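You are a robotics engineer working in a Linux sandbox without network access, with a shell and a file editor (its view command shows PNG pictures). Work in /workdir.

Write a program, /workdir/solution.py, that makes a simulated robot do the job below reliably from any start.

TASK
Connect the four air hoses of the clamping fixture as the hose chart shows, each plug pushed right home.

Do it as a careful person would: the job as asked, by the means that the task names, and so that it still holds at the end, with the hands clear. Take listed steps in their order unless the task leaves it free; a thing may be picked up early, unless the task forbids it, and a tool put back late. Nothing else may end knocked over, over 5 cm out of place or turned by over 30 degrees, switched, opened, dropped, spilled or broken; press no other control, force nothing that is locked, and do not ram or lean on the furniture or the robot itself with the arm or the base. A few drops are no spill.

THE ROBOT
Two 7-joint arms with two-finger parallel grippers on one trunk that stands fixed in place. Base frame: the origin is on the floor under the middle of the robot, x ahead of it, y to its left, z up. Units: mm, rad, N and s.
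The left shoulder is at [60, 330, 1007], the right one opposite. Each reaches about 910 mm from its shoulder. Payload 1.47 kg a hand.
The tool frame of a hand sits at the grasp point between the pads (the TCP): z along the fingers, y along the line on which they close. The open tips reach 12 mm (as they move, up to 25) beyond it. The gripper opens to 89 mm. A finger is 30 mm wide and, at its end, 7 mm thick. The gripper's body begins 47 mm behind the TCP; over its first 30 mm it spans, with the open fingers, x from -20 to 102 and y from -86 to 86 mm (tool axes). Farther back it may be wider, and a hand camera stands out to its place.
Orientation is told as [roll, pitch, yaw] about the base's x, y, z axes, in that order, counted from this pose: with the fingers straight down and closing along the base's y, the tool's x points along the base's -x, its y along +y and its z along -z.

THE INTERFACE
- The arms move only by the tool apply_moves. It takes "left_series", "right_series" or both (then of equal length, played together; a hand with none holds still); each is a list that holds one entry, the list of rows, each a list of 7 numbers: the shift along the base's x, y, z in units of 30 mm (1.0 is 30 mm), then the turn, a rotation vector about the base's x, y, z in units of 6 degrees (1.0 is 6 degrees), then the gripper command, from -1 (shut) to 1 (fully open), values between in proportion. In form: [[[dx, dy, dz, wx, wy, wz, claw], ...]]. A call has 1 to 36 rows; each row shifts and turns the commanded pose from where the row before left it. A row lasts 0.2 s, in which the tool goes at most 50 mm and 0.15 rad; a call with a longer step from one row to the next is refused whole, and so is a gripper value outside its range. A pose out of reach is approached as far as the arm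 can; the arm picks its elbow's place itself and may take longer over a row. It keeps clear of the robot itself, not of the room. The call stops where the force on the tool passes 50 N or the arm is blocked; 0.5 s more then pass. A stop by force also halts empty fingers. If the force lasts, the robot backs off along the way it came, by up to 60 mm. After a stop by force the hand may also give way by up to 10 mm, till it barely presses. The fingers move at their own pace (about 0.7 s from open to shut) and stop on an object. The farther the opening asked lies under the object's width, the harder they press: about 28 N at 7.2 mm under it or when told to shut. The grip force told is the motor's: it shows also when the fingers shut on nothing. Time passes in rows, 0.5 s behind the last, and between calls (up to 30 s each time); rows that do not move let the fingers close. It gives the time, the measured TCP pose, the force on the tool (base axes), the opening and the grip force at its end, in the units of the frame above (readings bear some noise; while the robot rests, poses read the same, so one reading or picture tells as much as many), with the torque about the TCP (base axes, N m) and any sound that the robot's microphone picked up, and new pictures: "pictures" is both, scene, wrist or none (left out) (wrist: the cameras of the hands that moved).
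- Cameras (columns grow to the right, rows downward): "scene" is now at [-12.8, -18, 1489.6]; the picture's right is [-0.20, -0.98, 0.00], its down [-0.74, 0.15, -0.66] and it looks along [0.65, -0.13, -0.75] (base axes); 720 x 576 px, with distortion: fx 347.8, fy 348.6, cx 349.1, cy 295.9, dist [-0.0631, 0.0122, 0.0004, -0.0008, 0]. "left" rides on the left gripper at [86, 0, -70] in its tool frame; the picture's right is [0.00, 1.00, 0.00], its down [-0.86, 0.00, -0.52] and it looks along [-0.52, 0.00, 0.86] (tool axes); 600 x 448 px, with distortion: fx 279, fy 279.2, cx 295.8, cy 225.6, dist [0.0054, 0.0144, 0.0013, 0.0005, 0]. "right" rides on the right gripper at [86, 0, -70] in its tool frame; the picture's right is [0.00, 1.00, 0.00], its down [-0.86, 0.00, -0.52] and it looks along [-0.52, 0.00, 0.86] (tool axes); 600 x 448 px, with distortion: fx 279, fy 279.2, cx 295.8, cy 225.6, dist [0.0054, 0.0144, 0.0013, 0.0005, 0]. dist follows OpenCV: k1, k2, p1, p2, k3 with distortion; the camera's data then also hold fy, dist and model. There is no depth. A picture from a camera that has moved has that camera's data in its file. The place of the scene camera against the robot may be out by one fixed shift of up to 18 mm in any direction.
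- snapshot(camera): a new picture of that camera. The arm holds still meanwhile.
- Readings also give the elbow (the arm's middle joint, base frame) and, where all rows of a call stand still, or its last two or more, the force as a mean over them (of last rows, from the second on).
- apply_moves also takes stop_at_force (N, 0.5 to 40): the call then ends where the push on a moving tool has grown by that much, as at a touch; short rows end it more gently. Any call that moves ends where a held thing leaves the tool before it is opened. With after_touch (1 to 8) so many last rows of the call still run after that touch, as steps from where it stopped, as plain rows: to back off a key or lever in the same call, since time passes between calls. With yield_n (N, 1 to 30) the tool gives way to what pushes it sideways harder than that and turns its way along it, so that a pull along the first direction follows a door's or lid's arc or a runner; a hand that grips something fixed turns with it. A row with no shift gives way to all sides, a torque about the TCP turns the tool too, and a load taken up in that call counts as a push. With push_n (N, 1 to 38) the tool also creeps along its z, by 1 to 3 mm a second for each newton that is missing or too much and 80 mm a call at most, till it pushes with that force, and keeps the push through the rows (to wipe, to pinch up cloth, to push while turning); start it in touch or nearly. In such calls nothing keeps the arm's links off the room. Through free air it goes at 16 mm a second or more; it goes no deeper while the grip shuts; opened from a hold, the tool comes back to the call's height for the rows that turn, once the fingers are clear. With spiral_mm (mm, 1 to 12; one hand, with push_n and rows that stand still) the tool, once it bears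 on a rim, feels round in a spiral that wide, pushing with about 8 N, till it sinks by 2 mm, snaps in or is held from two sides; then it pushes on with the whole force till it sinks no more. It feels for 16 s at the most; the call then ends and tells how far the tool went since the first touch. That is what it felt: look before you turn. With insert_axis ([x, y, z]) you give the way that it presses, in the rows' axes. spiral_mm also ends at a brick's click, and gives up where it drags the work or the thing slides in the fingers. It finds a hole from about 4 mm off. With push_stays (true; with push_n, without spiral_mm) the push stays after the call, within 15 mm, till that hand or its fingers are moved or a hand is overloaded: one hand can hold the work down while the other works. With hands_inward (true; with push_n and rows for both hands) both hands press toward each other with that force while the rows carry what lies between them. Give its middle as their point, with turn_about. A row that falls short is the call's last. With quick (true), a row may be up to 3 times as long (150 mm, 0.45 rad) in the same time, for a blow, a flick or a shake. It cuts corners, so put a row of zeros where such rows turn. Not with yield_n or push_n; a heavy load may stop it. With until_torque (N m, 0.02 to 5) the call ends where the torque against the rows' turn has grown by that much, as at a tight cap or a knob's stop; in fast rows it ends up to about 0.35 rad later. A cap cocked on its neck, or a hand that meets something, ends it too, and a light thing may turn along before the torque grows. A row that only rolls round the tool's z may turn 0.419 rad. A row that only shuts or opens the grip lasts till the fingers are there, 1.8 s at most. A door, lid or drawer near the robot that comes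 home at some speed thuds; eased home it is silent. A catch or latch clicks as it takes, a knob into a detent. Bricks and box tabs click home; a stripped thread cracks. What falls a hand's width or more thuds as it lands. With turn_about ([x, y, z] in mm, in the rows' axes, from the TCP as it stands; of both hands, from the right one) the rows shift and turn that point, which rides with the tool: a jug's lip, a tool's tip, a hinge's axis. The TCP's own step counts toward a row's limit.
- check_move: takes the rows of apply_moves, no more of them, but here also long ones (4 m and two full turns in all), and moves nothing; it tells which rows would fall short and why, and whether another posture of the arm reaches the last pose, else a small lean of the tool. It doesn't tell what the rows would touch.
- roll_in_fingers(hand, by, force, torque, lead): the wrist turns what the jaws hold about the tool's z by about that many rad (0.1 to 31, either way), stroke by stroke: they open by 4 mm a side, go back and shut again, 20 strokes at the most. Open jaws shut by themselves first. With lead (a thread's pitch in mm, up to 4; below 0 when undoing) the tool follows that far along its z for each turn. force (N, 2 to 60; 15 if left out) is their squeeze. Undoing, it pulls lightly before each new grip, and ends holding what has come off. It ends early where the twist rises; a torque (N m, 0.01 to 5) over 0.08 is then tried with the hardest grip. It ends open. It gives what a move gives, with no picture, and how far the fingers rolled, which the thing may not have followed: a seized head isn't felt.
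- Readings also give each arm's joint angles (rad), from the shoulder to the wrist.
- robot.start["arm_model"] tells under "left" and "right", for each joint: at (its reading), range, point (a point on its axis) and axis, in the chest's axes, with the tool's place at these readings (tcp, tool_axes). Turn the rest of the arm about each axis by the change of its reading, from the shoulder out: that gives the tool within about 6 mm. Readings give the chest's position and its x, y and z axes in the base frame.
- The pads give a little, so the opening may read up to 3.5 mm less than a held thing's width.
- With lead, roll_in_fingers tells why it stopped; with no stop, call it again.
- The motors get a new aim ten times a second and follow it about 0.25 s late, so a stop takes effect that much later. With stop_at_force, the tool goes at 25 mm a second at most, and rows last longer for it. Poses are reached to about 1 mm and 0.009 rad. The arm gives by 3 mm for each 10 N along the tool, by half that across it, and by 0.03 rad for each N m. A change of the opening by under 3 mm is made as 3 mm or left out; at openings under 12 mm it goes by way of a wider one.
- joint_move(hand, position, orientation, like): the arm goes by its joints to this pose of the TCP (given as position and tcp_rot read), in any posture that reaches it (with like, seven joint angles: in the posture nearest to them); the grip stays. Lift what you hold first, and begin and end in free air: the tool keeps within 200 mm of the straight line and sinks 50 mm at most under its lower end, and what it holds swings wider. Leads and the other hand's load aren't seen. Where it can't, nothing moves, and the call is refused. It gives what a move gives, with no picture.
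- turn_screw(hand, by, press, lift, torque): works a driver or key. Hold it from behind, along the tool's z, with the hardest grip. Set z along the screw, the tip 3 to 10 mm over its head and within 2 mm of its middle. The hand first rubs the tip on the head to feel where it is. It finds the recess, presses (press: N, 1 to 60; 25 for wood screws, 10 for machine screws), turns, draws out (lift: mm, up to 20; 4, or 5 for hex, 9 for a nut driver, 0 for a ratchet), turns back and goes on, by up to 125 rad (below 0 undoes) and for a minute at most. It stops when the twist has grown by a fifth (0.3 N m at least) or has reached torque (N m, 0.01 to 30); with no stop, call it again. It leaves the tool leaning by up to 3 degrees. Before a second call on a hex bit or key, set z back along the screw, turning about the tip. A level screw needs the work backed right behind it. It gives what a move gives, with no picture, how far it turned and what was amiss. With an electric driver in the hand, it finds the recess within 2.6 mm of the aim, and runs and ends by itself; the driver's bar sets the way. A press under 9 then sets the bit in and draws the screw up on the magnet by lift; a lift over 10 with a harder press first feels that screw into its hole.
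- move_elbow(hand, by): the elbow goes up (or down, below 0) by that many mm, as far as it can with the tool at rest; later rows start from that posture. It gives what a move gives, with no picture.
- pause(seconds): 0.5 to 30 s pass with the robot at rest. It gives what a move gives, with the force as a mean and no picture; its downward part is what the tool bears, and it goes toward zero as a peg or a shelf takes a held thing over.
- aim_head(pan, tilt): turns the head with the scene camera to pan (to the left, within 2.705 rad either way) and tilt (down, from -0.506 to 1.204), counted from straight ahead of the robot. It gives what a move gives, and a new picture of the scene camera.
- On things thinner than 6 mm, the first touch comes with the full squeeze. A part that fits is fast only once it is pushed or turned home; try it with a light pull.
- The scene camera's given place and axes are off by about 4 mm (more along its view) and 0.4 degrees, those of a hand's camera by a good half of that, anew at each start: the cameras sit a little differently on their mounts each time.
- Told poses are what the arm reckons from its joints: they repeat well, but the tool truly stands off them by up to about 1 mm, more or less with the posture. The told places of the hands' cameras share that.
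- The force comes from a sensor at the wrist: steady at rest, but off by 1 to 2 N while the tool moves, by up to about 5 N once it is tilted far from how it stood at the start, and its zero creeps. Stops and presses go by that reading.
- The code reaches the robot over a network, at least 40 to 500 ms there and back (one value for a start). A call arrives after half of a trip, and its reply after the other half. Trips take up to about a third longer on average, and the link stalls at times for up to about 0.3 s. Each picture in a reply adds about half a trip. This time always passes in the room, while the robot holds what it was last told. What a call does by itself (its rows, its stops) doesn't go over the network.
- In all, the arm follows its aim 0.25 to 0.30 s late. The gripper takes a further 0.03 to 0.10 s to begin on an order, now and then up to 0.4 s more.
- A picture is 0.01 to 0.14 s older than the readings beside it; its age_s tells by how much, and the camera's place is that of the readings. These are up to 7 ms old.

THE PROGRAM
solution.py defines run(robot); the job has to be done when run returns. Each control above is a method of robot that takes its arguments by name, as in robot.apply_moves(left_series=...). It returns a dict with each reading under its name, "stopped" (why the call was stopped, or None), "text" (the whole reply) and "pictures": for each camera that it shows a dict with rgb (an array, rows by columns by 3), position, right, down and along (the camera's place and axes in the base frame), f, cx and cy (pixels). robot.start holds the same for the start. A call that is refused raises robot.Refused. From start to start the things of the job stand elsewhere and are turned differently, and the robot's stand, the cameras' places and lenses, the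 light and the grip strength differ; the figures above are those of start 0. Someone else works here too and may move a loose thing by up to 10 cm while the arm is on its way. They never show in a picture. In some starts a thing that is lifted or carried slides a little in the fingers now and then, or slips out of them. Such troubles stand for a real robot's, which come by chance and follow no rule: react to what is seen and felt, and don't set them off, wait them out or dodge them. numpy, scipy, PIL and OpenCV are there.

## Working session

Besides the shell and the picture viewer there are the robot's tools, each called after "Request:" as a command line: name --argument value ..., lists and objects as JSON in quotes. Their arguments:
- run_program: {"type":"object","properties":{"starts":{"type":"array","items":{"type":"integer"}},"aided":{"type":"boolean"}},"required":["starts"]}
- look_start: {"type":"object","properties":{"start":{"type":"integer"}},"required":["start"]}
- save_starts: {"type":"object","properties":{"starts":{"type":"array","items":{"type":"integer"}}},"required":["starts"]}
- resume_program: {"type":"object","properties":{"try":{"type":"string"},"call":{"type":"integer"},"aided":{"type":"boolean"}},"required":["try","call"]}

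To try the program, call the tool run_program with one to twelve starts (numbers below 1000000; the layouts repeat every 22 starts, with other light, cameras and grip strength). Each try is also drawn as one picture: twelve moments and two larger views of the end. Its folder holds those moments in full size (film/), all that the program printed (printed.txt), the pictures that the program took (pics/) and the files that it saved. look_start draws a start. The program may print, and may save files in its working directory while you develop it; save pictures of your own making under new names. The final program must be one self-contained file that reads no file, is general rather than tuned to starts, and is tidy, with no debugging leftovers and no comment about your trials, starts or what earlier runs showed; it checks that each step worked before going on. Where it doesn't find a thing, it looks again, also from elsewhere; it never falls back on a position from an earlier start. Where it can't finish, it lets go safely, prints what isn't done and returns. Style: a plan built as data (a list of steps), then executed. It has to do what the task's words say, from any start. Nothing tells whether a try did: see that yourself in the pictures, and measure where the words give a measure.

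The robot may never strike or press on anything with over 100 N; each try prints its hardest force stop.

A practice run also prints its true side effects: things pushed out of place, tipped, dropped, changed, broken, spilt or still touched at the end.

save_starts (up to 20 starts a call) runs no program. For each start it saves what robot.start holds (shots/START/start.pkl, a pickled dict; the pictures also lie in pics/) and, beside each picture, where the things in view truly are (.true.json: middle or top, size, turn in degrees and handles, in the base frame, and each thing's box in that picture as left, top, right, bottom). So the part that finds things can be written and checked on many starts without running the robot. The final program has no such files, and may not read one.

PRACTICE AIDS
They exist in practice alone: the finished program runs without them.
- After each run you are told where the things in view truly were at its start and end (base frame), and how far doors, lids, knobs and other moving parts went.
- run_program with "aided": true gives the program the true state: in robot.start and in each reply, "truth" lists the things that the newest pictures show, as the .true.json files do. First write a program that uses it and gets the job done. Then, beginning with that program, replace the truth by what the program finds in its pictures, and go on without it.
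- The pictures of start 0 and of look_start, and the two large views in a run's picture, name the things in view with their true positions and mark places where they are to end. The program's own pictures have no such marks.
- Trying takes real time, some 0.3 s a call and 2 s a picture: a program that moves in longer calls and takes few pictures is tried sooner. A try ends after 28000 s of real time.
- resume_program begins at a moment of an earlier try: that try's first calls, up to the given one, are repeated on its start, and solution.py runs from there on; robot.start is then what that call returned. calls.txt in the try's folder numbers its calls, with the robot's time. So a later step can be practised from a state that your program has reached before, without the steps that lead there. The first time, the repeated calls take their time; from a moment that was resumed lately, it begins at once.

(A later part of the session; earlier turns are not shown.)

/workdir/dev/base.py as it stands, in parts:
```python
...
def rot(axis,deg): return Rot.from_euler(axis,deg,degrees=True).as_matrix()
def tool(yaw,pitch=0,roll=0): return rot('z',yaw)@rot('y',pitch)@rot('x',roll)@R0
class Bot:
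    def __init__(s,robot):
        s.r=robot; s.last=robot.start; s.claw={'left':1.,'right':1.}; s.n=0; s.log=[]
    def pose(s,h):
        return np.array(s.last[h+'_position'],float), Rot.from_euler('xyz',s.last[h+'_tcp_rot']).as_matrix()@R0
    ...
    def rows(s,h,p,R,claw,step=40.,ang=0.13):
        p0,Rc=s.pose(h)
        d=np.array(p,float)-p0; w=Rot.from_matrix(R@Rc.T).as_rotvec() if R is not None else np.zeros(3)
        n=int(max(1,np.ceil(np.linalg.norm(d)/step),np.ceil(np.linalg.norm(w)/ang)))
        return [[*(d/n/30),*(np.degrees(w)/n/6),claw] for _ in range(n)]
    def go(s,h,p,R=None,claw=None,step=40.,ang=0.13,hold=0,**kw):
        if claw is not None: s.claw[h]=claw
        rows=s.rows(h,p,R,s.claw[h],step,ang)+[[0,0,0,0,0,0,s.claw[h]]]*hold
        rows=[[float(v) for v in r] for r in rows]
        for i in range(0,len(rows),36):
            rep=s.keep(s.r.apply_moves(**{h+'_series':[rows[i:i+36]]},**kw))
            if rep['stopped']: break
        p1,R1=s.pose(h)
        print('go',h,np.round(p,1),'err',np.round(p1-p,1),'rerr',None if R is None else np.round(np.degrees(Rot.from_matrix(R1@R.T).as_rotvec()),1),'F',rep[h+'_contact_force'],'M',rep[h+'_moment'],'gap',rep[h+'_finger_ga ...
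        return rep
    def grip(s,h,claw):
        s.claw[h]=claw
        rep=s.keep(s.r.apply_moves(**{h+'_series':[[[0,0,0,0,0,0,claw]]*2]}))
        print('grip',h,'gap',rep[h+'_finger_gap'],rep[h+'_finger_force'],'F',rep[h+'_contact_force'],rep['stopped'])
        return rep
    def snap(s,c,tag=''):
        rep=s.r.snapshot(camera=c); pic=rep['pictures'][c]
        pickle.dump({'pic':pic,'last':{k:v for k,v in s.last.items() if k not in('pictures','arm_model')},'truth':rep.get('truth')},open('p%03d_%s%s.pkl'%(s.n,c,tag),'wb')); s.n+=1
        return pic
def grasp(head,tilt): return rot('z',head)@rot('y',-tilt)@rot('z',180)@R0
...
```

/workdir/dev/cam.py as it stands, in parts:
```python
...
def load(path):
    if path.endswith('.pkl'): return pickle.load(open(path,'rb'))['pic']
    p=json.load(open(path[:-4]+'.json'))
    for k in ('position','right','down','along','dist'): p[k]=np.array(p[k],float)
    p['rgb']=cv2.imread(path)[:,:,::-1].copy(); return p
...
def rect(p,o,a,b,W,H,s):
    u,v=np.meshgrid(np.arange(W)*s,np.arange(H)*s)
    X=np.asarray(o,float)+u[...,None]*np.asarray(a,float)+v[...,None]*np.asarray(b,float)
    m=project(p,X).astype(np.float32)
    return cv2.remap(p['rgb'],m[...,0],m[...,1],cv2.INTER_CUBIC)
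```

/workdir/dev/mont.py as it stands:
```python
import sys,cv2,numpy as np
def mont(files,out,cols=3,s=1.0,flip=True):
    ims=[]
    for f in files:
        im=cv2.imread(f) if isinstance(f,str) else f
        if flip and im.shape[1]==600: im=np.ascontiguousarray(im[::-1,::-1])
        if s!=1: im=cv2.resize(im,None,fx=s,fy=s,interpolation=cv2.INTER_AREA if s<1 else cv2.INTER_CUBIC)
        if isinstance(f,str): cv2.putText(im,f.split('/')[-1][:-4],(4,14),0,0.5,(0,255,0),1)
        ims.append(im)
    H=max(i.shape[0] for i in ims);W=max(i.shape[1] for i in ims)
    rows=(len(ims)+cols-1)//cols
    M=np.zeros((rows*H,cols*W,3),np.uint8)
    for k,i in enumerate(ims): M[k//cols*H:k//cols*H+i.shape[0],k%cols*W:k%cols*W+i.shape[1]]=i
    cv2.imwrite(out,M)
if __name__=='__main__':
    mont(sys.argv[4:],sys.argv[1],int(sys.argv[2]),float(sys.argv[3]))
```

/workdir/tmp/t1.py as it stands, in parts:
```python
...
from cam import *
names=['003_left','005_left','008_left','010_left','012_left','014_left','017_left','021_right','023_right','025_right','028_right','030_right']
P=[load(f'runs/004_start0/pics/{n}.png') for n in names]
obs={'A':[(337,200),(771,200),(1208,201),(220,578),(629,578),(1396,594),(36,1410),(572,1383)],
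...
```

View /workdir/tmp/a.png

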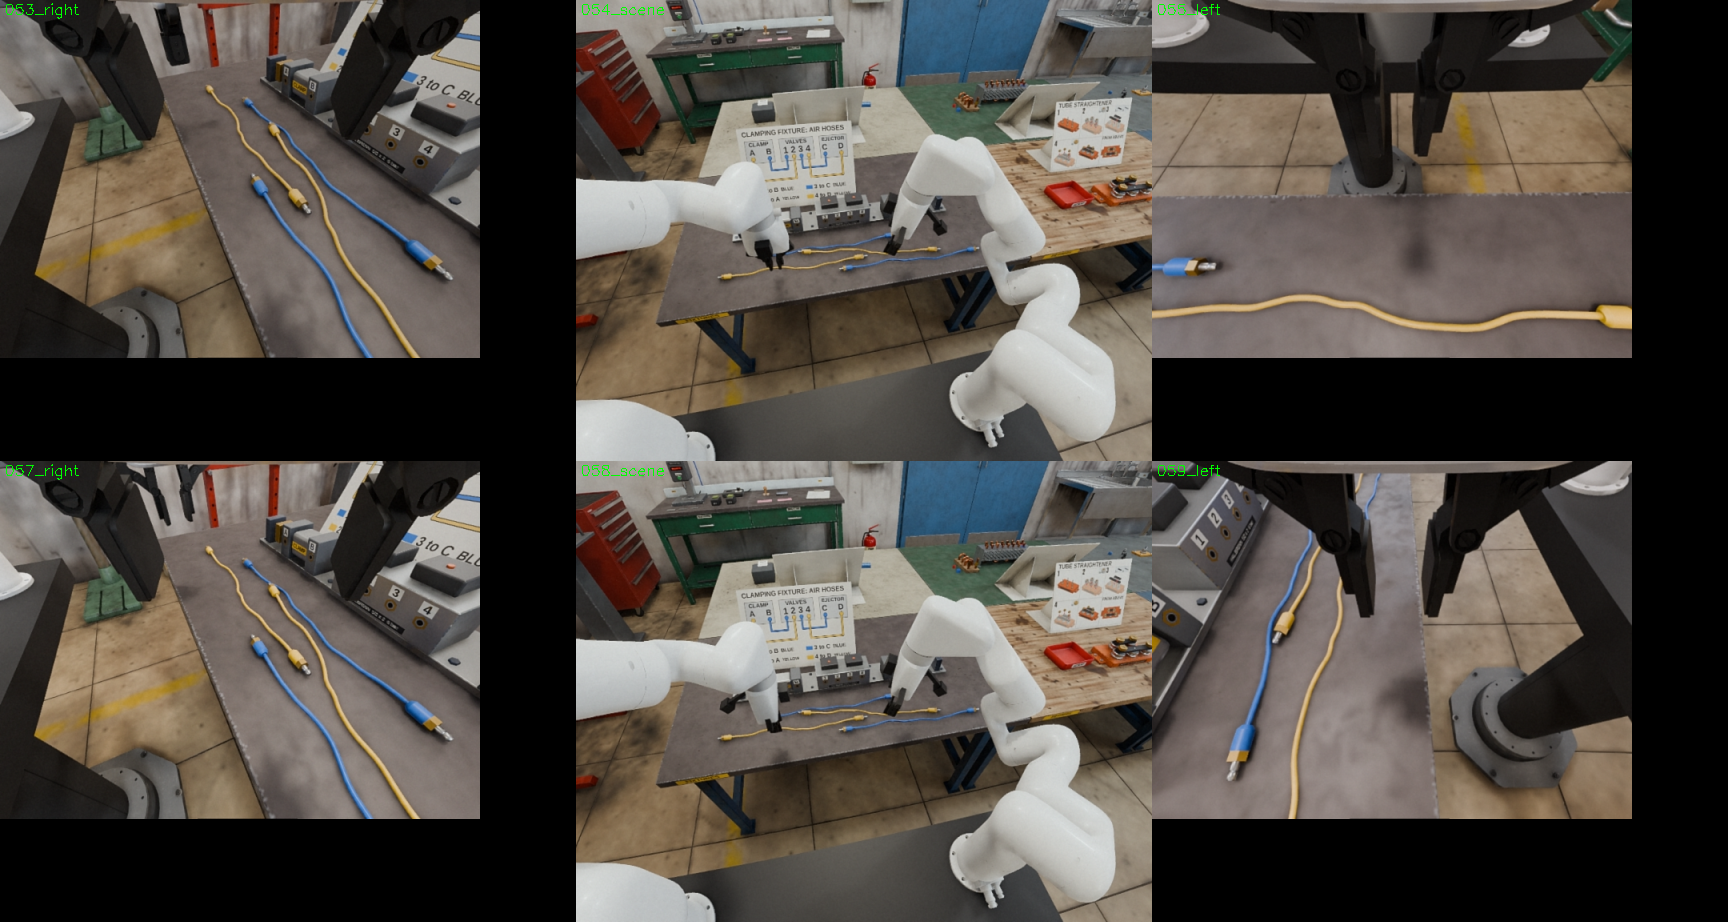

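```bash
cd /workdir; cat > tmp/t2.py <<'EOF'
import sys; sys.path.insert(0,'dev')
from cam import *
out=[]
for n,c,sg in [('014_left',(595,167),1),('030_right',(607,-273),-1)]:
    p=load(f'runs/004_start0/pics/{n}.png')
    im=rect(p,[c[0]+20,c[1]-40*sg,748],[0,sg,0],[-1,0,0],800,400,0.1)
    for y in range(-40,40,5): cv2.putText(im,str(y),((y+40)*10-8,395),0,0.4,(0,255,0)); cv2.line(im,((y+40)*10,372),((y+40)*10,382),(0,255,0))
    out.append(im[:,:,::-1])
cv2.imwrite('tmp/a.png',np.hstack(out))
EOF
python3 tmp/t2.py
cat >> dev/base.py <<'EOF'
def plugs(b,cam='scene'):
    rep=b.r.snapshot(camera=cam); t=rep['truth']
    t=t['things'] if isinstance(t,dict) else t
    return [x for x in t if 'plug' in x['name']]
def near(b,p,cam='scene'):
    L=plugs(b,cam); x=min(L,key=lambda x:np.linalg.norm(np.array(x['centre'])-p)); print('   plug',x['centre'],x['yaw'],x['tilt'],x['foot_top_z']); return x
EOF
cat dev/base.py > solution.py; cat >> solution.py <<'EOF'
def run(robot):
    b=Bot(robot); h='left'; T=20
    b.go('right',[400,-400,1050],tool(0))
    b.go(h,[500,200,950],tool(130))
    c=np.array([595,167,748.]); hd=92; f=rot('z',hd)@[1,0,0]
    drop=25.2*np.cos(np.radians(T))+15*np.sin(np.radians(T)); front=25.2*np.sin(np.radians(T))+15*np.cos(np.radians(T))
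    back=front+3-8
    g=c-f*back; g[2]=741+drop
    b.go(h,g+[0,0,60],grasp(hd,T),claw=-0.25); b.snap(h)
    b.go(h,g+[0,0,5],grasp(hd,T)); b.go(h,g,grasp(hd,T));b.snap(h)
    b.grip(h,-1); near(b,c,h)
    b.go(h,g+[0,0,50],grasp(hd,T)); near(b,c,h)
    port=np.array([681.8,44,785.6]); up=g[2]-748
    q=port+[-back-8-14-40,0,up]
    b.go(h,q+[0,60,20],grasp(30,T),step=20,ang=0.08); near(b,q,h)
    b.go(h,q,grasp(0,T),step=20,ang=0.08); near(b,q,h); near(b,q,'scene')
    q=port+[-back-8-14-5,0,up]
    b.go(h,q,grasp(0,T),step=10); near(b,q,h)
    for k in range(8):
        q=q+[3,0,0]
        r=b.go(h,q,grasp(0,T),step=1,hold=2); print(r.get('sound'), [l for l in r['text'].split('\n') if 'sound' in l or 'hear' in l])
        if abs(r['left_contact_force'][0])>35: break
    near(b,q,h)
    b.grip(h,-0.3); near(b,q,h)
    b.go(h,q+[-30,0,80],grasp(0,T)); near(b,q,h)
    b.go(h,[400,400,1000],grasp(0,T)); near(b,q)
EOF
```

```text
(no output)
```

View /workdir/tmp/a.png

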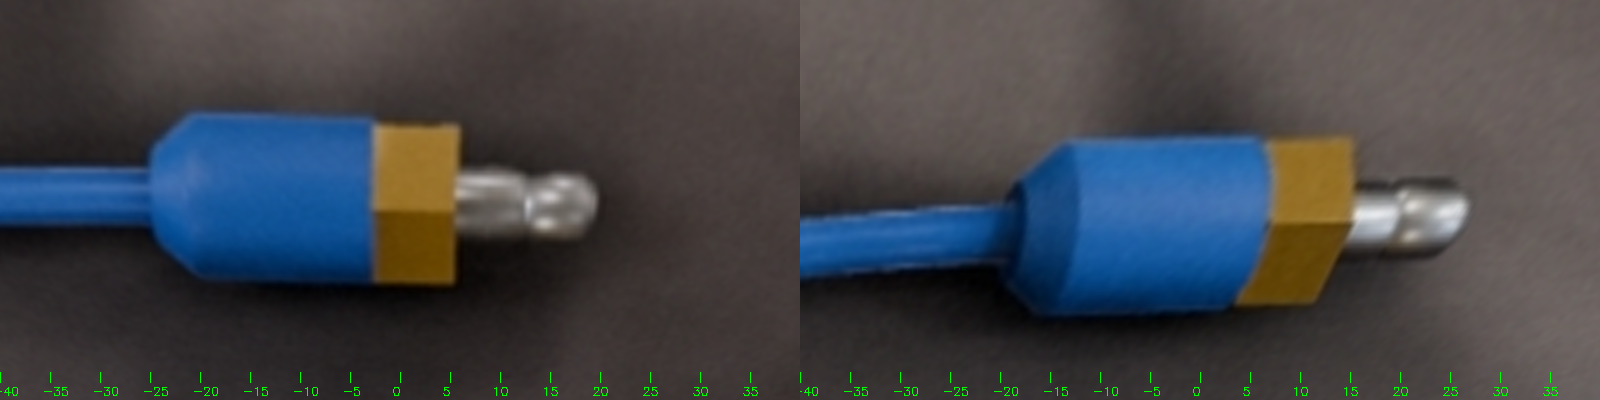

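Request:
run_program --starts '[0]' --aided true

```text
start 0: the program ran to its end; ended at 45 s after 33 calls; force stops 0; side effects: none; picture: runs/006_start0/film.png
truly, at the start (base frame, mm): blue air hose middle [601.0, -53.0, 743.0]; blue hose plug middle [595.0, 167.0, 748.0], turned -178.0 degrees; blue hose plug middle [607.0, -273.0, 748.0], turned 1.0 degrees; yellow air hose middle [536.0, 71.0, 743.0]; yellow hose plug middle [538.0, 291.0, 748.0], turned -1.0 degrees; yellow hose plug middle [533.0, -149.0, 748.0], turned 180.0 degrees; blue air hose middle [492.0, -313.0, 743.0]; blue hose plug middle [497.0, -93.0, 748.0], turned 179.0 degrees; blue hose plug middle [488.0, -533.0, 748.0], turned -1.0 degrees; yellow air hose middle [553.0, -184.0, 743.0]; yellow hose plug middle [591.0, 32.0, 748.0], turned -10.0 degrees; yellow hose plug middle [515.0, -401.0, 748.0], turned 171.0 degrees
truly, at the end (base frame, mm): blue air hose middle [572.0, -94.0, 758.0]; blue hose plug middle [673.0, 45.0, 787.0], turned 103.0 degrees; blue hose plug middle [613.0, -293.0, 748.0], turned 20.0 degrees; yellow air hose middle [536.0, 71.0, 744.0]; yellow hose plug middle [536.0, 291.0, 748.0], turned -1.0 degrees; yellow hose plug middle [531.0, -149.0, 748.0], turned 179.0 degrees; blue air hose middle [492.0, -313.0, 743.0]; blue hose plug middle [497.0, -93.0, 748.0], turned 179.0 degrees; blue hose plug middle [488.0, -533.0, 748.0], turned -1.0 degrees; yellow air hose middle [552.0, -184.0, 743.0]; yellow hose plug middle [591.0, 32.0, 748.0], turned -10.0 degrees; yellow hose plug middle [515.0, -401.0, 748.0], turned -10.0 degrees
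] F [0.1, -0.1, -0.3] M [0.01, 0.01, 0.0] gap 16.0 27.9 stop None t 14.5
   plug [595.0, 168.0, 798.0] 178.0 90 [790.0, 806.0]
go left [602.1 104.  827.4] err [-0.2 -0.2 -0.5] rerr [-0.2 -0.3  0.2] F [0.1, -0.1, -0.1] M [0.03, 0.02, 0.02] gap 16.0 27.7 stop None t 18.0
   plug [591.0, 32.0, 748.0] -10.0 90 [740.0, 756.0]
go left [602.1  44.  807.4] err [ 0.1 -0.4  0.4] rerr [ 0.4 -0.2  0.1] F [-0.1, 0.1, -0.1] M [0.0, -0.01, 0.0] gap 16.0 27.9 stop None t 20.1
   plug [621.0, 44.0, 786.0] 67.0 90 [778.0, 794.0]
   plug [621.0, 44.0, 786.0] 67.0 90 [778.0, 794.0]
go left [637.1  44.  807.4] err [-0.1  0.4 -0.4] rerr [-0.1  0.  -0.5] F [0.1, -0.2, -0.2] M [0.04, 0.0, 0.01] gap 16.0 27.9 stop None t 21.8
   plug [655.0, 44.0, 785.0] 68.0 90 [777.0, 793.0]
go left [640.1  44.  807.4] err [ 0.   0.3 -0.2] rerr [-0.1  0.   0.1] F [0.1, -0.2, -0.2] M [0.04, 0.01, 0.01] gap 16.0 28.0 stop None t 23.6
None []
go left [643.1  44.  807.4] err [ 0.  -0.1  0.5] rerr [-0.   0.   0.1] F [-0.5, 0.3, -0.4] M [0.03, 0.03, 0.02] gap 16.0 28.0 stop None t 25.4
None []
go left [646.1  44.  807.4] err [-1.6  0.2 -0.2] rerr [0.3 0.4 0.4] F [-4.5, 2.5, 0.7] M [0.07, 0.06, 0.09] gap 16.0 28.3 stop None t 27.3
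None []
go left [649.1  44.  807.4] err [-1.9  1.  -2.1] rerr [ 0.1  0.1 -0.1] F [-7.9, 3.7, 1.1] M [0.1, 0.17, 0.14] gap 16.0 28.5 stop None t 29.3
None []
go left [652.1  44.  807.4] err [-3.9  0.5 -2.2] rerr [0.3 0.8 0.1] F [-14.8, 5.9, 1.4] M [0.13, 0.31, 0.21] gap 16.0 27.8 stop None t 31.4
None []
go left [655.1  44.  807.4] err [-2.7  0.8 -1.4] rerr [ 0.4  0.7 -0.1] F [-20.7, 7.9, 1.3] M [0.14, 0.44, 0.26] gap 16.0 27.9 stop None t 34.0
None []
go left [658.1  44.  807.4] err [-1.6  0.9 -3.1] rerr [-0.   0.2  0.1] F [-21.1, 7.7, -1.4] M [0.17, 0.43, 0.25] gap 16.0 28.0 stop None t 36.2
None []
go left [661.1  44.  807.4] err [-1.   1.3 -1.9] rerr [0.1 0.2 0. ] F [-24.6, 9.1, -2.1] M [0.21, 0.49, 0.28] gap 16.0 28.0 stop None t 38.4
None []
   plug [673.0, 45.0, 788.0] 104.0 88 [778.0, 797.0]
grip left gap 30.8 0.2 F [0.0, -0.2, -0.1] None
   plug [673.0, 45.0, 787.0] 103.0 88 [778.0, 797.0]
go left [631.1  44.  887.4] err [12.5 -4.7 11.2] rerr [-0.9 -2.2 -0.4] F [0.0, -0.1, -0.1] M [0.03, 0.0, 0.01] gap 30.8 0.1 stop None t 41.8
   plug [673.0, 45.0, 787.0] 103.0 88 [778.0, 797.0]
go left [ 400  400 1000] err [ 0.2  0.6 -1.1] rerr [-0.2  0.  -0.3] F [0.3, -0.3, 0.2] M [0.05, 0.06, 0.01] gap 30.8 0.1 stop None t 45.1
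   plug [673.0, 45.0, 787.0] 103.0 88 [778.0, 797.0]
```

```bash
cd /workdir; head -9 runs/006_start0/printed.txt | cut -c1-150; python3 - <<'EOF'
import sys,glob; sys.path.insert(0,'dev')
from mont import mont
f=[x for x in sorted(glob.glob('runs/006_start0/pics/*.png')) if '000_' not in x]
print(len(f))
mont([f[i] for i in (0,1,3,5,7,8,9,10,11)],'tmp/a.png',3,0.75,False)
EOF
```

```text
go right [ 400 -400 1050] err [-0.6 -0.4 -0.2] rerr [0.2 0.  0.1] F [-0.3, 0.4, 0.6] M [-0.06, -0.04, 0.0] gap 88.8 0.1 stop None t 1.4
go left [500 200 950] err [ 0.2  0.4 -0.7] rerr [-0.  -0.2  0.3] F [-0.3, -0.2, 0.0] M [0.03, -0.03, 0.0] gap 88.8 0.1 stop None t 5.6
go left [595.6 149.3 829.8] err [ 1.4 -1.6  0.2] rerr [-0.2 -0.2 -0.2] F [0.0, -0.1, 0.0] M [0.01, -0.01, -0.01] gap 32.8 0.2 stop None t 10.2
go left [595.6 149.3 774.8] err [ 0.1  0.9 -0.6] rerr [-0.   0.2 -0.2] F [0.0, -0.1, 0.2] M [0.0, -0.01, 0.0] gap 32.8 0.1 stop None t 11.3
go left [595.6 149.3 769.8] err [-0.5 -0.6 -0.4] rerr [-0.1  0.3 -0.3] F [0.0, -0.2, 0.1] M [0.02, 0.01, 0.0] gap 32.8 0.0 stop None t 12.1
grip left gap 16.0 28.1 F [-0.1, -0.3, 0.7] None
   plug [595.0, 167.0, 748.0] -179.0 90 [740.0, 756.0]
go left [595.6 149.3 819.8] err [-0.1  0.9  0.4] rerr [-0.1 -0.  -0.3] F [0.1, -0.1, -0.3] M [0.01, 0.01, 0.0] gap 16.0 27.9 stop None t 14.5
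   plug [595.0, 168.0, 798.0] 178.0 90 [790.0, 806.0]
12
```

View /workdir/tmp/a.png

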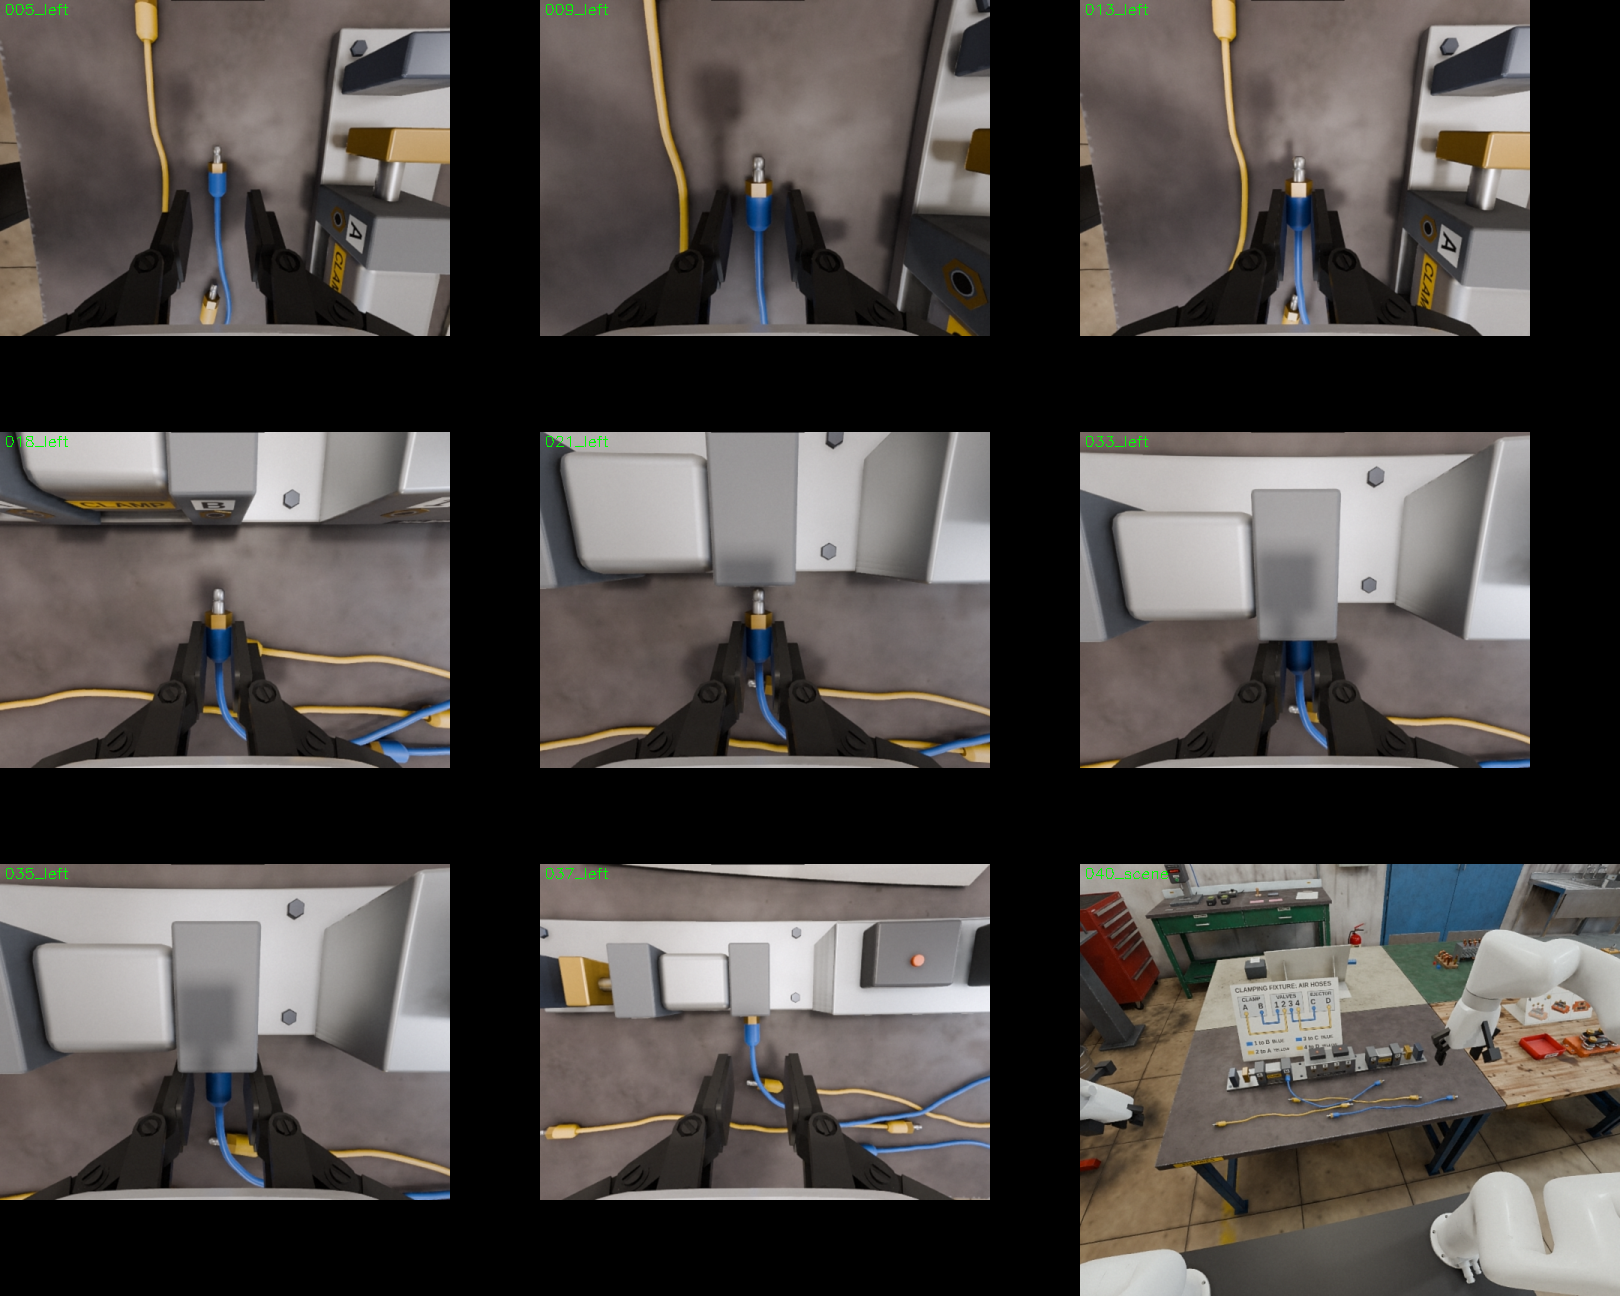

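```bash
cd /workdir; python3 - <<'EOF'
s=open('dev/base.py').read()
s=s.replace("s.n=0; s.log=[]","s.n=0; s.log=[]; s.cmd={h:s.pose(h) for h in s.claw}")
s=s.replace("p0,Rc=s.pose(h)\n        d=","p0,Rc=s.cmd[h]\n        d=")
s=s.replace("        p1,R1=s.pose(h)\n","        p1,R1=s.pose(h)\n        s.cmd[h]=(p1,R1) if rep['stopped'] or 'push_n' in kw else (np.array(p,float),R if R is not None else s.cmd[h][1])\n        extra=[l for l in rep['text'].split('\\n') if not l.startswith(('left','right','t:','chest','head'))]\n        if quiet: print('  ',np.round(p,1),rep[h+'_position'],rep[h+'_contact_force'],rep[h+'_moment'],extra); return rep\n")
s=s.replace("hold=0,**kw","hold=0,quiet=False,**kw")
open('dev/base.py','w').write(s)
EOF
cat dev/base.py > solution.py; cat >> solution.py <<'EOF'
def run(robot):
    b=Bot(robot); h='left'; T=20
    b.go('right',[400,-400,1050],tool(0))
    b.go(h,[500,200,950],tool(130))
    c=np.array([595,167,748.]); hd=92; f=rot('z',hd)@[1,0,0]
    drop=25.2*np.cos(np.radians(T))+15*np.sin(np.radians(T)); front=25.2*np.sin(np.radians(T))+15*np.cos(np.radians(T))
    back=front+6-8
    g=c-f*back; g[2]=741+drop
    b.go(h,g+[0,0,60],grasp(hd,T),claw=-0.25)
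    b.go(h,g+[0,0,5],grasp(hd,T)); b.go(h,g,grasp(hd,T))
    b.grip(h,-1); near(b,c,h)
    b.go(h,g+[0,0,50],grasp(hd,T))
    port=np.array([681.8,45,786]); up=g[2]-748
    q=port+[-back-8-14-40,0,up]
    b.go(h,q+[0,60,20],grasp(30,T),step=20,ang=0.08)
    b.go(h,q,grasp(0,T),step=20,ang=0.08)
    q=port+[-back-8-14-2,0,up]; print('touch at',q[0]+2)
    b.go(h,q,grasp(0,T),step=10); near(b,q,h)
    for k in range(26):
        q=q+[1,0,0]
        r=b.go(h,q,grasp(0,T),step=1,hold=2,quiet=True)
        if k%4==3: near(b,q,h)
        if abs(r['left_contact_force'][0])>35: break
    near(b,q,h); print(r['text'])
    for k in range(28):
        q=q-[1,0,0]
        r=b.go(h,q,grasp(0,T),step=1,hold=2,quiet=True)
        if k%4==3: near(b,q,h)
    near(b,q,h)
EOF
```

```text
(no output)
```

Request:
run_program --starts '[0]' --aided true

```text
start 0: the program ran to its end; ended at 88 s after 81 calls; force stops 0; side effects: airfx plug is still touched; picture: runs/007_start0/film.png
truly, at the start (base frame, mm): blue air hose middle [601.0, -53.0, 743.0]; blue hose plug middle [595.0, 167.0, 748.0], turned -178.0 degrees; blue hose plug middle [607.0, -273.0, 748.0], turned 1.0 degrees; yellow air hose middle [536.0, 71.0, 743.0]; yellow hose plug middle [538.0, 291.0, 748.0], turned -1.0 degrees; yellow hose plug middle [533.0, -149.0, 748.0], turned 180.0 degrees; blue air hose middle [492.0, -313.0, 743.0]; blue hose plug middle [497.0, -93.0, 748.0], turned 179.0 degrees; blue hose plug middle [488.0, -533.0, 748.0], turned -1.0 degrees; yellow air hose middle [553.0, -184.0, 743.0]; yellow hose plug middle [591.0, 32.0, 748.0], turned -10.0 degrees; yellow hose plug middle [515.0, -401.0, 748.0], turned 171.0 degrees
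truly, at the end (base frame, mm): blue air hose middle [563.0, -91.0, 757.0]; blue hose plug middle [655.0, 46.0, 787.0], turned 89.0 degrees; blue hose plug middle [613.0, -290.0, 748.0], turned 20.0 degrees; yellow air hose middle [535.0, 71.0, 744.0]; yellow hose plug middle [536.0, 291.0, 748.0], turned -1.0 degrees; yellow hose plug middle [531.0, -149.0, 748.0], turned 180.0 degrees; blue air hose middle [492.0, -313.0, 743.0]; blue hose plug middle [497.0, -93.0, 748.0], turned 179.0 degrees; blue hose plug middle [488.0, -533.0, 748.0], turned -1.0 degrees; yellow air hose middle [552.0, -184.0, 743.0]; yellow hose plug middle [591.0, 32.0, 748.0], turned -10.0 degrees; yellow hose plug middle [515.0, -401.0, 748.0], turned -10.0 degrees; hose chart middle [926.0, 11.0, 873.0], turned -94.0 degrees
 807.8] [650.2, 45.2, 805.4] [-19.3, 4.2, 5.1] [0.12, 0.39, 0.15] []
   plug [669.0, 45.0, 786.0] 61.0 95 [775.0, 796.0]
   [658.1  45.  807.8] [650.2, 45.2, 805.4] [-17.2, 3.5, 4.2] [0.1, 0.36, 0.14] []
   [657.1  45.  807.8] [650.1, 45.2, 805.4] [-15.1, 2.8, 3.3] [0.07, 0.33, 0.12] []
   [656.1  45.  807.8] [650.1, 45.3, 805.4] [-12.7, 1.7, 2.3] [0.07, 0.3, 0.11] []
   [655.1  45.  807.8] [650.1, 45.3, 805.4] [-12.7, 1.8, 2.2] [0.07, 0.28, 0.08] []
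   plug [669.0, 45.0, 786.0] 62.0 95 [775.0, 796.0]
   [654.1  45.  807.8] [650.1, 45.3, 805.4] [-10.4, 1.9, 1.5] [0.04, 0.26, 0.06] []
   [653.1  45.  807.8] [650.0, 45.3, 805.3] [-8.0, 0.9, 0.6] [0.05, 0.22, 0.05] []
   [652.1  45.  807.8] [650.0, 45.4, 805.3] [-5.4, -0.1, -0.4] [0.02, 0.18, 0.02] []
   [651.1  45.  807.8] [650.0, 45.4, 805.3] [-3.0, -1.0, -1.2] [0.01, 0.17, 0.0] []
   plug [669.0, 45.0, 786.0] 62.0 95 [775.0, 796.0]
   [650.1  45.  807.8] [649.9, 45.5, 805.3] [-1.7, -2.0, -3.1] [-0.03, 0.16, -0.04] []
   [649.1  45.  807.8] [649.9, 45.6, 805.4] [1.2, -2.3, -5.3] [-0.02, 0.18, -0.09] []
   [648.1  45.  807.8] [649.8, 45.6, 805.4] [2.4, -2.6, -5.0] [-0.03, 0.12, -0.1] []
   [647.1  45.  807.8] [649.6, 45.7, 805.7] [4.2, -3.1, -5.2] [-0.03, 0.12, -0.12] []
   plug [669.0, 45.0, 786.0] 68.0 94 [775.0, 797.0]
   [646.1  45.  807.8] [649.4, 45.7, 806.4] [5.7, -2.7, -5.2] [-0.03, 0.09, -0.1] []
   [645.1  45.  807.8] [647.8, 45.8, 806.5] [5.1, -2.6, -4.5] [-0.04, 0.08, -0.1] []
   [644.1  45.  807.8] [647.6, 45.8, 806.5] [5.8, -2.7, -4.9] [-0.03, 0.09, -0.1] []
   [643.1  45.  807.8] [646.5, 45.5, 806.7] [5.5, -2.8, -4.5] [-0.02, 0.1, -0.1] []
   plug [666.0, 45.0, 787.0] 81.0 92 [777.0, 796.0]
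   [642.1  45.  807.8] [642.4, 45.7, 808.2] [0.4, -0.1, -0.3] [0.03, 0.05, 0.01] []
   [641.1  45.  807.8] [641.4, 45.5, 807.8] [0.2, 0.0, -0.3] [0.02, 0.03, 0.01] []
   [640.1  45.  807.8] [640.4, 46.0, 807.9] [0.3, -0.1, -0.2] [0.03, 0.05, 0.01] []
   [639.1  45.  807.8] [639.4, 46.2, 807.7] [0.3, 0.0, -0.1] [0.03, 0.06, 0.0] []
   plug [659.0, 46.0, 787.0] 89.0 90 [778.0, 796.0]
   [638.1  45.  807.8] [638.2, 45.4, 807.6] [0.2, 0.1, -0.2] [0.01, 0.03, 0.0] []
   [637.1  45.  807.8] [637.3, 45.7, 807.6] [0.2, 0.1, -0.4] [0.01, 0.03, 0.0] []
   [636.1  45.  807.8] [636.3, 45.9, 807.8] [0.3, 0.1, -0.3] [0.01, 0.04, 0.0] []
   [635.1  45.  807.8] [635.7, 46.1, 807.6] [0.4, 0.1, -0.2] [0.02, 0.06, 0.01] []
   plug [655.0, 46.0, 787.0] 89.0 90 [778.0, 796.0]
   plug [655.0, 46.0, 787.0] 89.0 90 [778.0, 796.0]
```

```bash
cd /workdir; tail -n +10 $(ls -d runs/*/ | tail -1)printed.txt | cut -c1-170 | grep -v '^right\|^chest\|^head'
```

```text
go left [599.1  45.  807.8] err [0.5 0.  0.2] rerr [-0.   0.   0.1] F [0.0, -0.1, -0.3] M [0.04, -0.01, 0.01] gap 16.0 27.7 stop None t 19.8
touch at 639.0857030764045
go left [637.1  45.  807.8] err [ 1.1  0.4 -0.5] rerr [-0.   0.1  0.2] F [0.1, -0.1, -0.1] M [0.03, 0.01, 0.0] gap 16.0 27.6 stop None t 21.2
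   plug [659.0, 46.0, 786.0] 89.0 90 [777.0, 795.0]
   [638.1  45.  807.8] [638.7, 45.3, 807.2] [0.0, -0.1, -0.2] [0.03, 0.0, 0.0] []
   [639.1  45.  807.8] [639.7, 45.1, 807.3] [-0.1, -0.1, -0.2] [0.04, -0.02, 0.01] []
   [640.1  45.  807.8] [640.5, 45.1, 807.9] [0.0, -0.2, -0.2] [0.04, -0.01, 0.01] []
   [641.1  45.  807.8] [641.7, 45.8, 807.7] [0.0, -0.1, -0.3] [0.03, 0.0, 0.01] []
   plug [662.0, 46.0, 786.0] 89.0 90 [778.0, 795.0]
   [642.1  45.  807.8] [642.6, 45.5, 808.0] [-0.9, -0.5, 0.1] [0.02, 0.0, -0.01] []
   [643.1  45.  807.8] [642.7, 45.4, 808.0] [-2.7, 0.1, 0.7] [0.04, 0.03, 0.02] []
   [644.1  45.  807.8] [642.8, 45.4, 808.0] [-5.1, 0.2, 1.6] [0.05, 0.07, 0.04] []
   [645.1  45.  807.8] [643.8, 45.6, 807.3] [-4.3, 0.2, 1.1] [0.01, 0.06, 0.01] []
   plug [664.0, 45.0, 786.0] 76.0 91 [777.0, 796.0]
   [646.1  45.  807.8] [643.8, 45.6, 807.3] [-4.2, 0.1, 1.1] [0.01, 0.07, 0.01] []
   [647.1  45.  807.8] [644.5, 45.3, 806.8] [-6.6, 0.6, 1.4] [0.04, 0.09, 0.03] []
   [648.1  45.  807.8] [644.9, 45.1, 806.6] [-7.6, 1.1, 1.7] [0.03, 0.14, 0.03] []
   [649.1  45.  807.8] [645.0, 45.1, 806.6] [-8.8, 1.5, 2.2] [0.03, 0.13, 0.05] []
   plug [665.0, 45.0, 786.0] 63.0 93 [776.0, 796.0]
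   [650.1  45.  807.8] [645.5, 45.1, 806.1] [-9.8, 1.7, 2.2] [0.07, 0.15, 0.07] []
   [651.1  45.  807.8] [647.2, 45.2, 805.9] [-7.6, 0.6, 0.8] [0.06, 0.16, 0.04] []
   [652.1  45.  807.8] [648.0, 45.3, 805.8] [-8.5, 1.1, 1.2] [0.06, 0.16, 0.05] []
   [653.1  45.  807.8] [648.2, 45.3, 805.9] [-9.8, 1.6, 1.6] [0.06, 0.18, 0.06] []
   plug [668.0, 45.0, 786.0] 57.0 94 [775.0, 796.0]
   [654.1  45.  807.8] [648.5, 45.2, 805.8] [-11.8, 2.3, 2.3] [0.08, 0.19, 0.09] []
   [655.1  45.  807.8] [649.0, 45.1, 805.8] [-14.1, 2.4, 2.9] [0.08, 0.24, 0.09] []
   [656.1  45.  807.8] [649.0, 45.1, 805.9] [-14.7, 2.7, 3.1] [0.07, 0.26, 0.1] []
   [657.1  45.  807.8] [649.1, 45.1, 805.9] [-17.2, 3.5, 4.0] [0.09, 0.29, 0.13] []
   plug [669.0, 45.0, 786.0] 56.0 95 [775.0, 796.0]
   [658.1  45.  807.8] [649.2, 45.0, 805.9] [-19.2, 4.1, 4.8] [0.12, 0.35, 0.14] []
   [659.1  45.  807.8] [649.3, 44.9, 805.9] [-21.3, 4.9, 5.8] [0.14, 0.39, 0.16] []
   [660.1  45.  807.8] [649.4, 44.9, 805.9] [-23.4, 4.7, 6.5] [0.13, 0.44, 0.17] []
   [661.1  45.  807.8] [649.9, 45.1, 805.6] [-24.3, 5.2, 6.8] [0.13, 0.45, 0.18] []
   plug [669.0, 45.0, 786.0] 58.0 95 [775.0, 796.0]
   [662.1  45.  807.8] [649.9, 45.1, 805.6] [-25.7, 5.7, 7.7] [0.13, 0.44, 0.2] []
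   [663.1  45.  807.8] [650.1, 45.1, 805.6] [-27.9, 6.6, 8.6] [0.12, 0.49, 0.22] []
   plug [669.0, 45.0, 786.0] 60.0 95 [775.0, 796.0]
t: 53.3
left_position: [650.1, 45.1, 805.6]
left_tcp_rot: [-0.011, 0.318, -3.139]
left_contact_force: [-27.9, 6.6, 8.6]
left_mean force: [-27.96, 6.56, 8.69]
left_moment: [0.12, 0.49, 0.22]
left_finger_gap: 16.0
left_finger_force: 28.3
left_joint angles: [0.368, 0.658, 0.127, 1.691, -0.436, 0.557, 0.806]
left_elbow: [263.0, 244.9, 1207.0]
left joints allow a turn about the tool's z of: [4.189, -3.142]
   [662.1  45.  807.8] [650.2, 45.1, 805.5] [-27.7, 6.5, 8.6] [0.13, 0.48, 0.22] []
   [661.1  45.  807.8] [650.2, 45.1, 805.5] [-23.5, 4.9, 7.0] [0.11, 0.45, 0.19] []
   [660.1  45.  807.8] [650.2, 45.2, 805.5] [-21.4, 4.0, 5.8] [0.11, 0.39, 0.17] []
   [659.1  45.  807.8] [650.2, 45.2, 805.4] [-19.3, 4.2, 5.1] [0.12, 0.39, 0.15] []
   plug [669.0, 45.0, 786.0] 61.0 95 [775.0, 796.0]
   [658.1  45.  807.8] [650.2, 45.2, 805.4] [-17.2, 3.5, 4.2] [0.1, 0.36, 0.14] []
   [657.1  45.  807.8] [650.1, 45.2, 805.4] [-15.1, 2.8, 3.3] [0.07, 0.33, 0.12] []
   [656.1  45.  807.8] [650.1, 45.3, 805.4] [-12.7, 1.7, 2.3] [0.07, 0.3, 0.11] []
   [655.1  45.  807.8] [650.1, 45.3, 805.4] [-12.7, 1.8, 2.2] [0.07, 0.28, 0.08] []
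   plug [669.0, 45.0, 786.0] 62.0 95 [775.0, 796.0]
   [654.1  45.  807.8] [650.1, 45.3, 805.4] [-10.4, 1.9, 1.5] [0.04, 0.26, 0.06] []
   [653.1  45.  807.8] [650.0, 45.3, 805.3] [-8.0, 0.9, 0.6] [0.05, 0.22, 0.05] []
   [652.1  45.  807.8] [650.0, 45.4, 805.3] [-5.4, -0.1, -0.4] [0.02, 0.18, 0.02] []
   [651.1  45.  807.8] [650.0, 45.4, 805.3] [-3.0, -1.0, -1.2] [0.01, 0.17, 0.0] []
   plug [669.0, 45.0, 786.0] 62.0 95 [775.0, 796.0]
   [650.1  45.  807.8] [649.9, 45.5, 805.3] [-1.7, -2.0, -3.1] [-0.03, 0.16, -0.04] []
   [649.1  45.  807.8] [649.9, 45.6, 805.4] [1.2, -2.3, -5.3] [-0.02, 0.18, -0.09] []
   [648.1  45.  807.8] [649.8, 45.6, 805.4] [2.4, -2.6, -5.0] [-0.03, 0.12, -0.1] []
   [647.1  45.  807.8] [649.6, 45.7, 805.7] [4.2, -3.1, -5.2] [-0.03, 0.12, -0.12] []
   plug [669.0, 45.0, 786.0] 68.0 94 [775.0, 797.0]
   [646.1  45.  807.8] [649.4, 45.7, 806.4] [5.7, -2.7, -5.2] [-0.03, 0.09, -0.1] []
   [645.1  45.  807.8] [647.8, 45.8, 806.5] [5.1, -2.6, -4.5] [-0.04, 0.08, -0.1] []
   [644.1  45.  807.8] [647.6, 45.8, 806.5] [5.8, -2.7, -4.9] [-0.03, 0.09, -0.1] []
   [643.1  45.  807.8] [646.5, 45.5, 806.7] [5.5, -2.8, -4.5] [-0.02, 0.1, -0.1] []
   plug [666.0, 45.0, 787.0] 81.0 92 [777.0, 796.0]
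   [642.1  45.  807.8] [642.4, 45.7, 808.2] [0.4, -0.1, -0.3] [0.03, 0.05, 0.01] []
   [641.1  45.  807.8] [641.4, 45.5, 807.8] [0.2, 0.0, -0.3] [0.02, 0.03, 0.01] []
   [640.1  45.  807.8] [640.4, 46.0, 807.9] [0.3, -0.1, -0.2] [0.03, 0.05, 0.01] []
   [639.1  45.  807.8] [639.4, 46.2, 807.7] [0.3, 0.0, -0.1] [0.03, 0.06, 0.0] []
   plug [659.0, 46.0, 787.0] 89.0 90 [778.0, 796.0]
   [638.1  45.  807.8] [638.2, 45.4, 807.6] [0.2, 0.1, -0.2] [0.01, 0.03, 0.0] []
   [637.1  45.  807.8] [637.3, 45.7, 807.6] [0.2, 0.1, -0.4] [0.01, 0.03, 0.0] []
   [636.1  45.  807.8] [636.3, 45.9, 807.8] [0.3, 0.1, -0.3] [0.01, 0.04, 0.0] []
   [635.1  45.  807.8] [635.7, 46.1, 807.6] [0.4, 0.1, -0.2] [0.02, 0.06, 0.01] []
   plug [655.0, 46.0, 787.0] 89.0 90 [778.0, 796.0]
   plug [655.0, 46.0, 787.0] 89.0 90 [778.0, 796.0]
```

```bash
cd /workdir; sed -n 8,14p runs/007_start0/calls.txt; cat dev/base.py > solution.py; cat >> solution.py <<'EOF'
def run(robot):
    b=Bot(robot); h='left'; T=20; b.claw[h]=-1
    q=np.array([640.,45,808.8])
    b.go(h,q,grasp(0,T),step=10); near(b,q,h)
    F=np.zeros(3)
    for k in range(30):
        q=q+[1,0.3*F[1],0.3*F[2]]
        r=b.go(h,q,grasp(0,T),step=2,hold=2,quiet=True); F=np.array(r['left_mean force'])
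        if k%4==3: near(b,q,h)
        if abs(F[0])>30 or r['left_position'][0]>659: break
    near(b,q,h)
    for k in range(10):
        q=q-[2,0,0]+[0,0.3*F[1],0.3*F[2]]
        r=b.go(h,q,grasp(0,T),step=3,hold=2,quiet=True); F=np.array(r['left_mean force'])
        if k%4==3: near(b,q,h)
    near(b,q,h)
EOF
```

```text
8 14.5 s apply_moves
9 17.9 s apply_moves
10 19.8 s apply_moves
11 21.2 s apply_moves
12 21.3 s snapshot
13 22.5 s apply_moves
14 23.7 s apply_moves
```

Request:
resume_program --try "runs/007_start0" --call 11 --aided true

```text
start 0: the program ran to its end; ended at 71 s after 53 calls; force stops 0; side effects: airfx plug is still touched; picture: runs/008_start0/film.png
truly, at the start (base frame, mm): blue air hose middle [601.0, -53.0, 743.0]; blue hose plug middle [595.0, 167.0, 748.0], turned -178.0 degrees; blue hose plug middle [607.0, -273.0, 748.0], turned 1.0 degrees; yellow air hose middle [536.0, 71.0, 743.0]; yellow hose plug middle [538.0, 291.0, 748.0], turned -1.0 degrees; yellow hose plug middle [533.0, -149.0, 748.0], turned 180.0 degrees; blue air hose middle [492.0, -313.0, 743.0]; blue hose plug middle [497.0, -93.0, 748.0], turned 179.0 degrees; blue hose plug middle [488.0, -533.0, 748.0], turned -1.0 degrees; yellow air hose middle [553.0, -184.0, 743.0]; yellow hose plug middle [591.0, 32.0, 748.0], turned -10.0 degrees; yellow hose plug middle [515.0, -401.0, 748.0], turned 171.0 degrees
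truly, at the end (base frame, mm): blue air hose middle [573.0, -91.0, 756.0]; blue hose plug middle [675.0, 45.0, 787.0], turned 86.0 degrees; blue hose plug middle [613.0, -290.0, 748.0], turned 21.0 degrees; yellow air hose middle [536.0, 71.0, 744.0]; yellow hose plug middle [536.0, 291.0, 748.0], turned -1.0 degrees; yellow hose plug middle [531.0, -149.0, 748.0], turned 179.0 degrees; blue air hose middle [492.0, -313.0, 743.0]; blue hose plug middle [497.0, -93.0, 748.0], turned 179.0 degrees; blue hose plug middle [488.0, -533.0, 748.0], turned -1.0 degrees; yellow air hose middle [552.0, -184.0, 743.0]; yellow hose plug middle [591.0, 32.0, 748.0], turned -10.0 degrees; yellow hose plug middle [515.0, -401.0, 748.0], turned -10.0 degrees; hose chart middle [926.0, 11.0, 873.0], turned -94.0 degrees
, 1.2] [0.06, 0.22, 0.06] []
   plug [669.0, 45.0, 787.0] 77.0 91 [777.0, 796.0]
   [657.   48.4 810.2] [649.3, 45.6, 807.7] [-13.5, 1.1, 0.6] [0.05, 0.28, 0.04] []
   [658.   48.7 810.4] [649.3, 45.6, 807.7] [-13.5, 1.3, 0.5] [0.04, 0.28, 0.04] []
   [659.   49.1 810.6] [649.7, 45.9, 807.8] [-15.5, 1.0, 0.8] [0.04, 0.29, 0.03] []
   [660.   49.4 810.8] [650.1, 46.0, 807.3] [-17.3, 1.6, 1.1] [0.06, 0.34, 0.06] []
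   plug [670.0, 46.0, 786.0] 71.0 92 [777.0, 796.0]
   [661.   49.9 811.2] [650.2, 46.1, 807.4] [-17.5, 0.9, 0.5] [0.01, 0.38, 0.01] []
   [662.   50.1 811.3] [650.7, 46.1, 807.6] [-19.3, 1.4, 1.1] [0.02, 0.37, 0.03] []
   [663.   50.5 811.6] [651.1, 46.1, 807.4] [-20.9, 1.1, 1.5] [0.02, 0.42, 0.02] []
   [664.   50.9 812. ] [651.1, 46.1, 807.5] [-20.9, 0.8, 0.6] [0.01, 0.42, 0.01] []
   plug [671.0, 46.0, 786.0] 70.0 92 [777.0, 796.0]
   [665.   51.1 812.2] [651.2, 46.1, 807.3] [-22.4, 1.3, 1.3] [0.03, 0.45, 0.03] []
   [666.   51.5 812.6] [651.5, 46.2, 807.3] [-23.8, 0.9, 0.9] [0.03, 0.5, 0.02] []
   [667.   51.8 812.9] [651.6, 46.1, 807.4] [-26.3, 1.8, 1.9] [0.03, 0.55, 0.03] []
   [668.   52.3 813.5] [651.7, 46.1, 807.4] [-26.2, 1.0, 1.9] [0.02, 0.58, 0.03] []
   plug [671.0, 46.0, 786.0] 69.0 92 [776.0, 796.0]
   [669.   52.6 814. ] [651.9, 46.1, 807.4] [-27.4, 0.3, 1.1] [0.01, 0.61, 0.04] []
   [670.   52.7 814.4] [656.0, 46.0, 808.2] [-21.7, -1.4, -0.4] [-0.03, 0.54, 0.07] ['heard: snap']
   plug [675.0, 46.0, 787.0] 85.0 91 [777.0, 796.0]
   [668.   52.3 814.2] [656.0, 46.0, 808.2] [-17.5, -2.6, -1.8] [-0.09, 0.46, 0.04] []
   [666.   51.6 813.7] [655.9, 46.0, 808.1] [-13.0, -2.3, -3.1] [-0.1, 0.4, 0.01] []
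   [664.   50.8 812.8] [655.8, 46.0, 808.1] [-11.7, -1.8, -2.4] [-0.05, 0.35, 0.03] []
   [662.   50.3 812.1] [655.7, 46.0, 808.1] [-8.2, -1.8, -2.7] [-0.06, 0.29, 0.0] []
   plug [675.0, 46.0, 787.0] 86.0 91 [777.0, 796.0]
   [660.   49.7 811.3] [655.6, 46.0, 808.0] [-4.5, -2.0, -3.2] [-0.07, 0.22, -0.05] []
   [658.   49.  810.2] [655.5, 46.0, 808.0] [0.0, -2.8, -4.7] [-0.07, 0.17, -0.08] []
   [656.   48.2 808.8] [655.4, 46.0, 808.1] [2.4, -3.3, -3.8] [-0.07, 0.07, -0.09] []
   [654.   47.2 807.7] [655.3, 46.0, 808.0] [3.7, -2.9, -3.0] [-0.05, 0.03, -0.08] []
   plug [675.0, 46.0, 787.0] 86.0 91 [777.0, 796.0]
   [652.   46.4 806.7] [655.2, 46.0, 808.0] [7.4, -3.3, -3.1] [-0.05, -0.02, -0.09] []
   [650.   45.4 805.8] [655.0, 46.0, 807.9] [11.0, -2.7, -3.1] [-0.04, -0.12, -0.07] []
   plug [675.0, 45.0, 787.0] 86.0 91 [777.0, 796.0]
```

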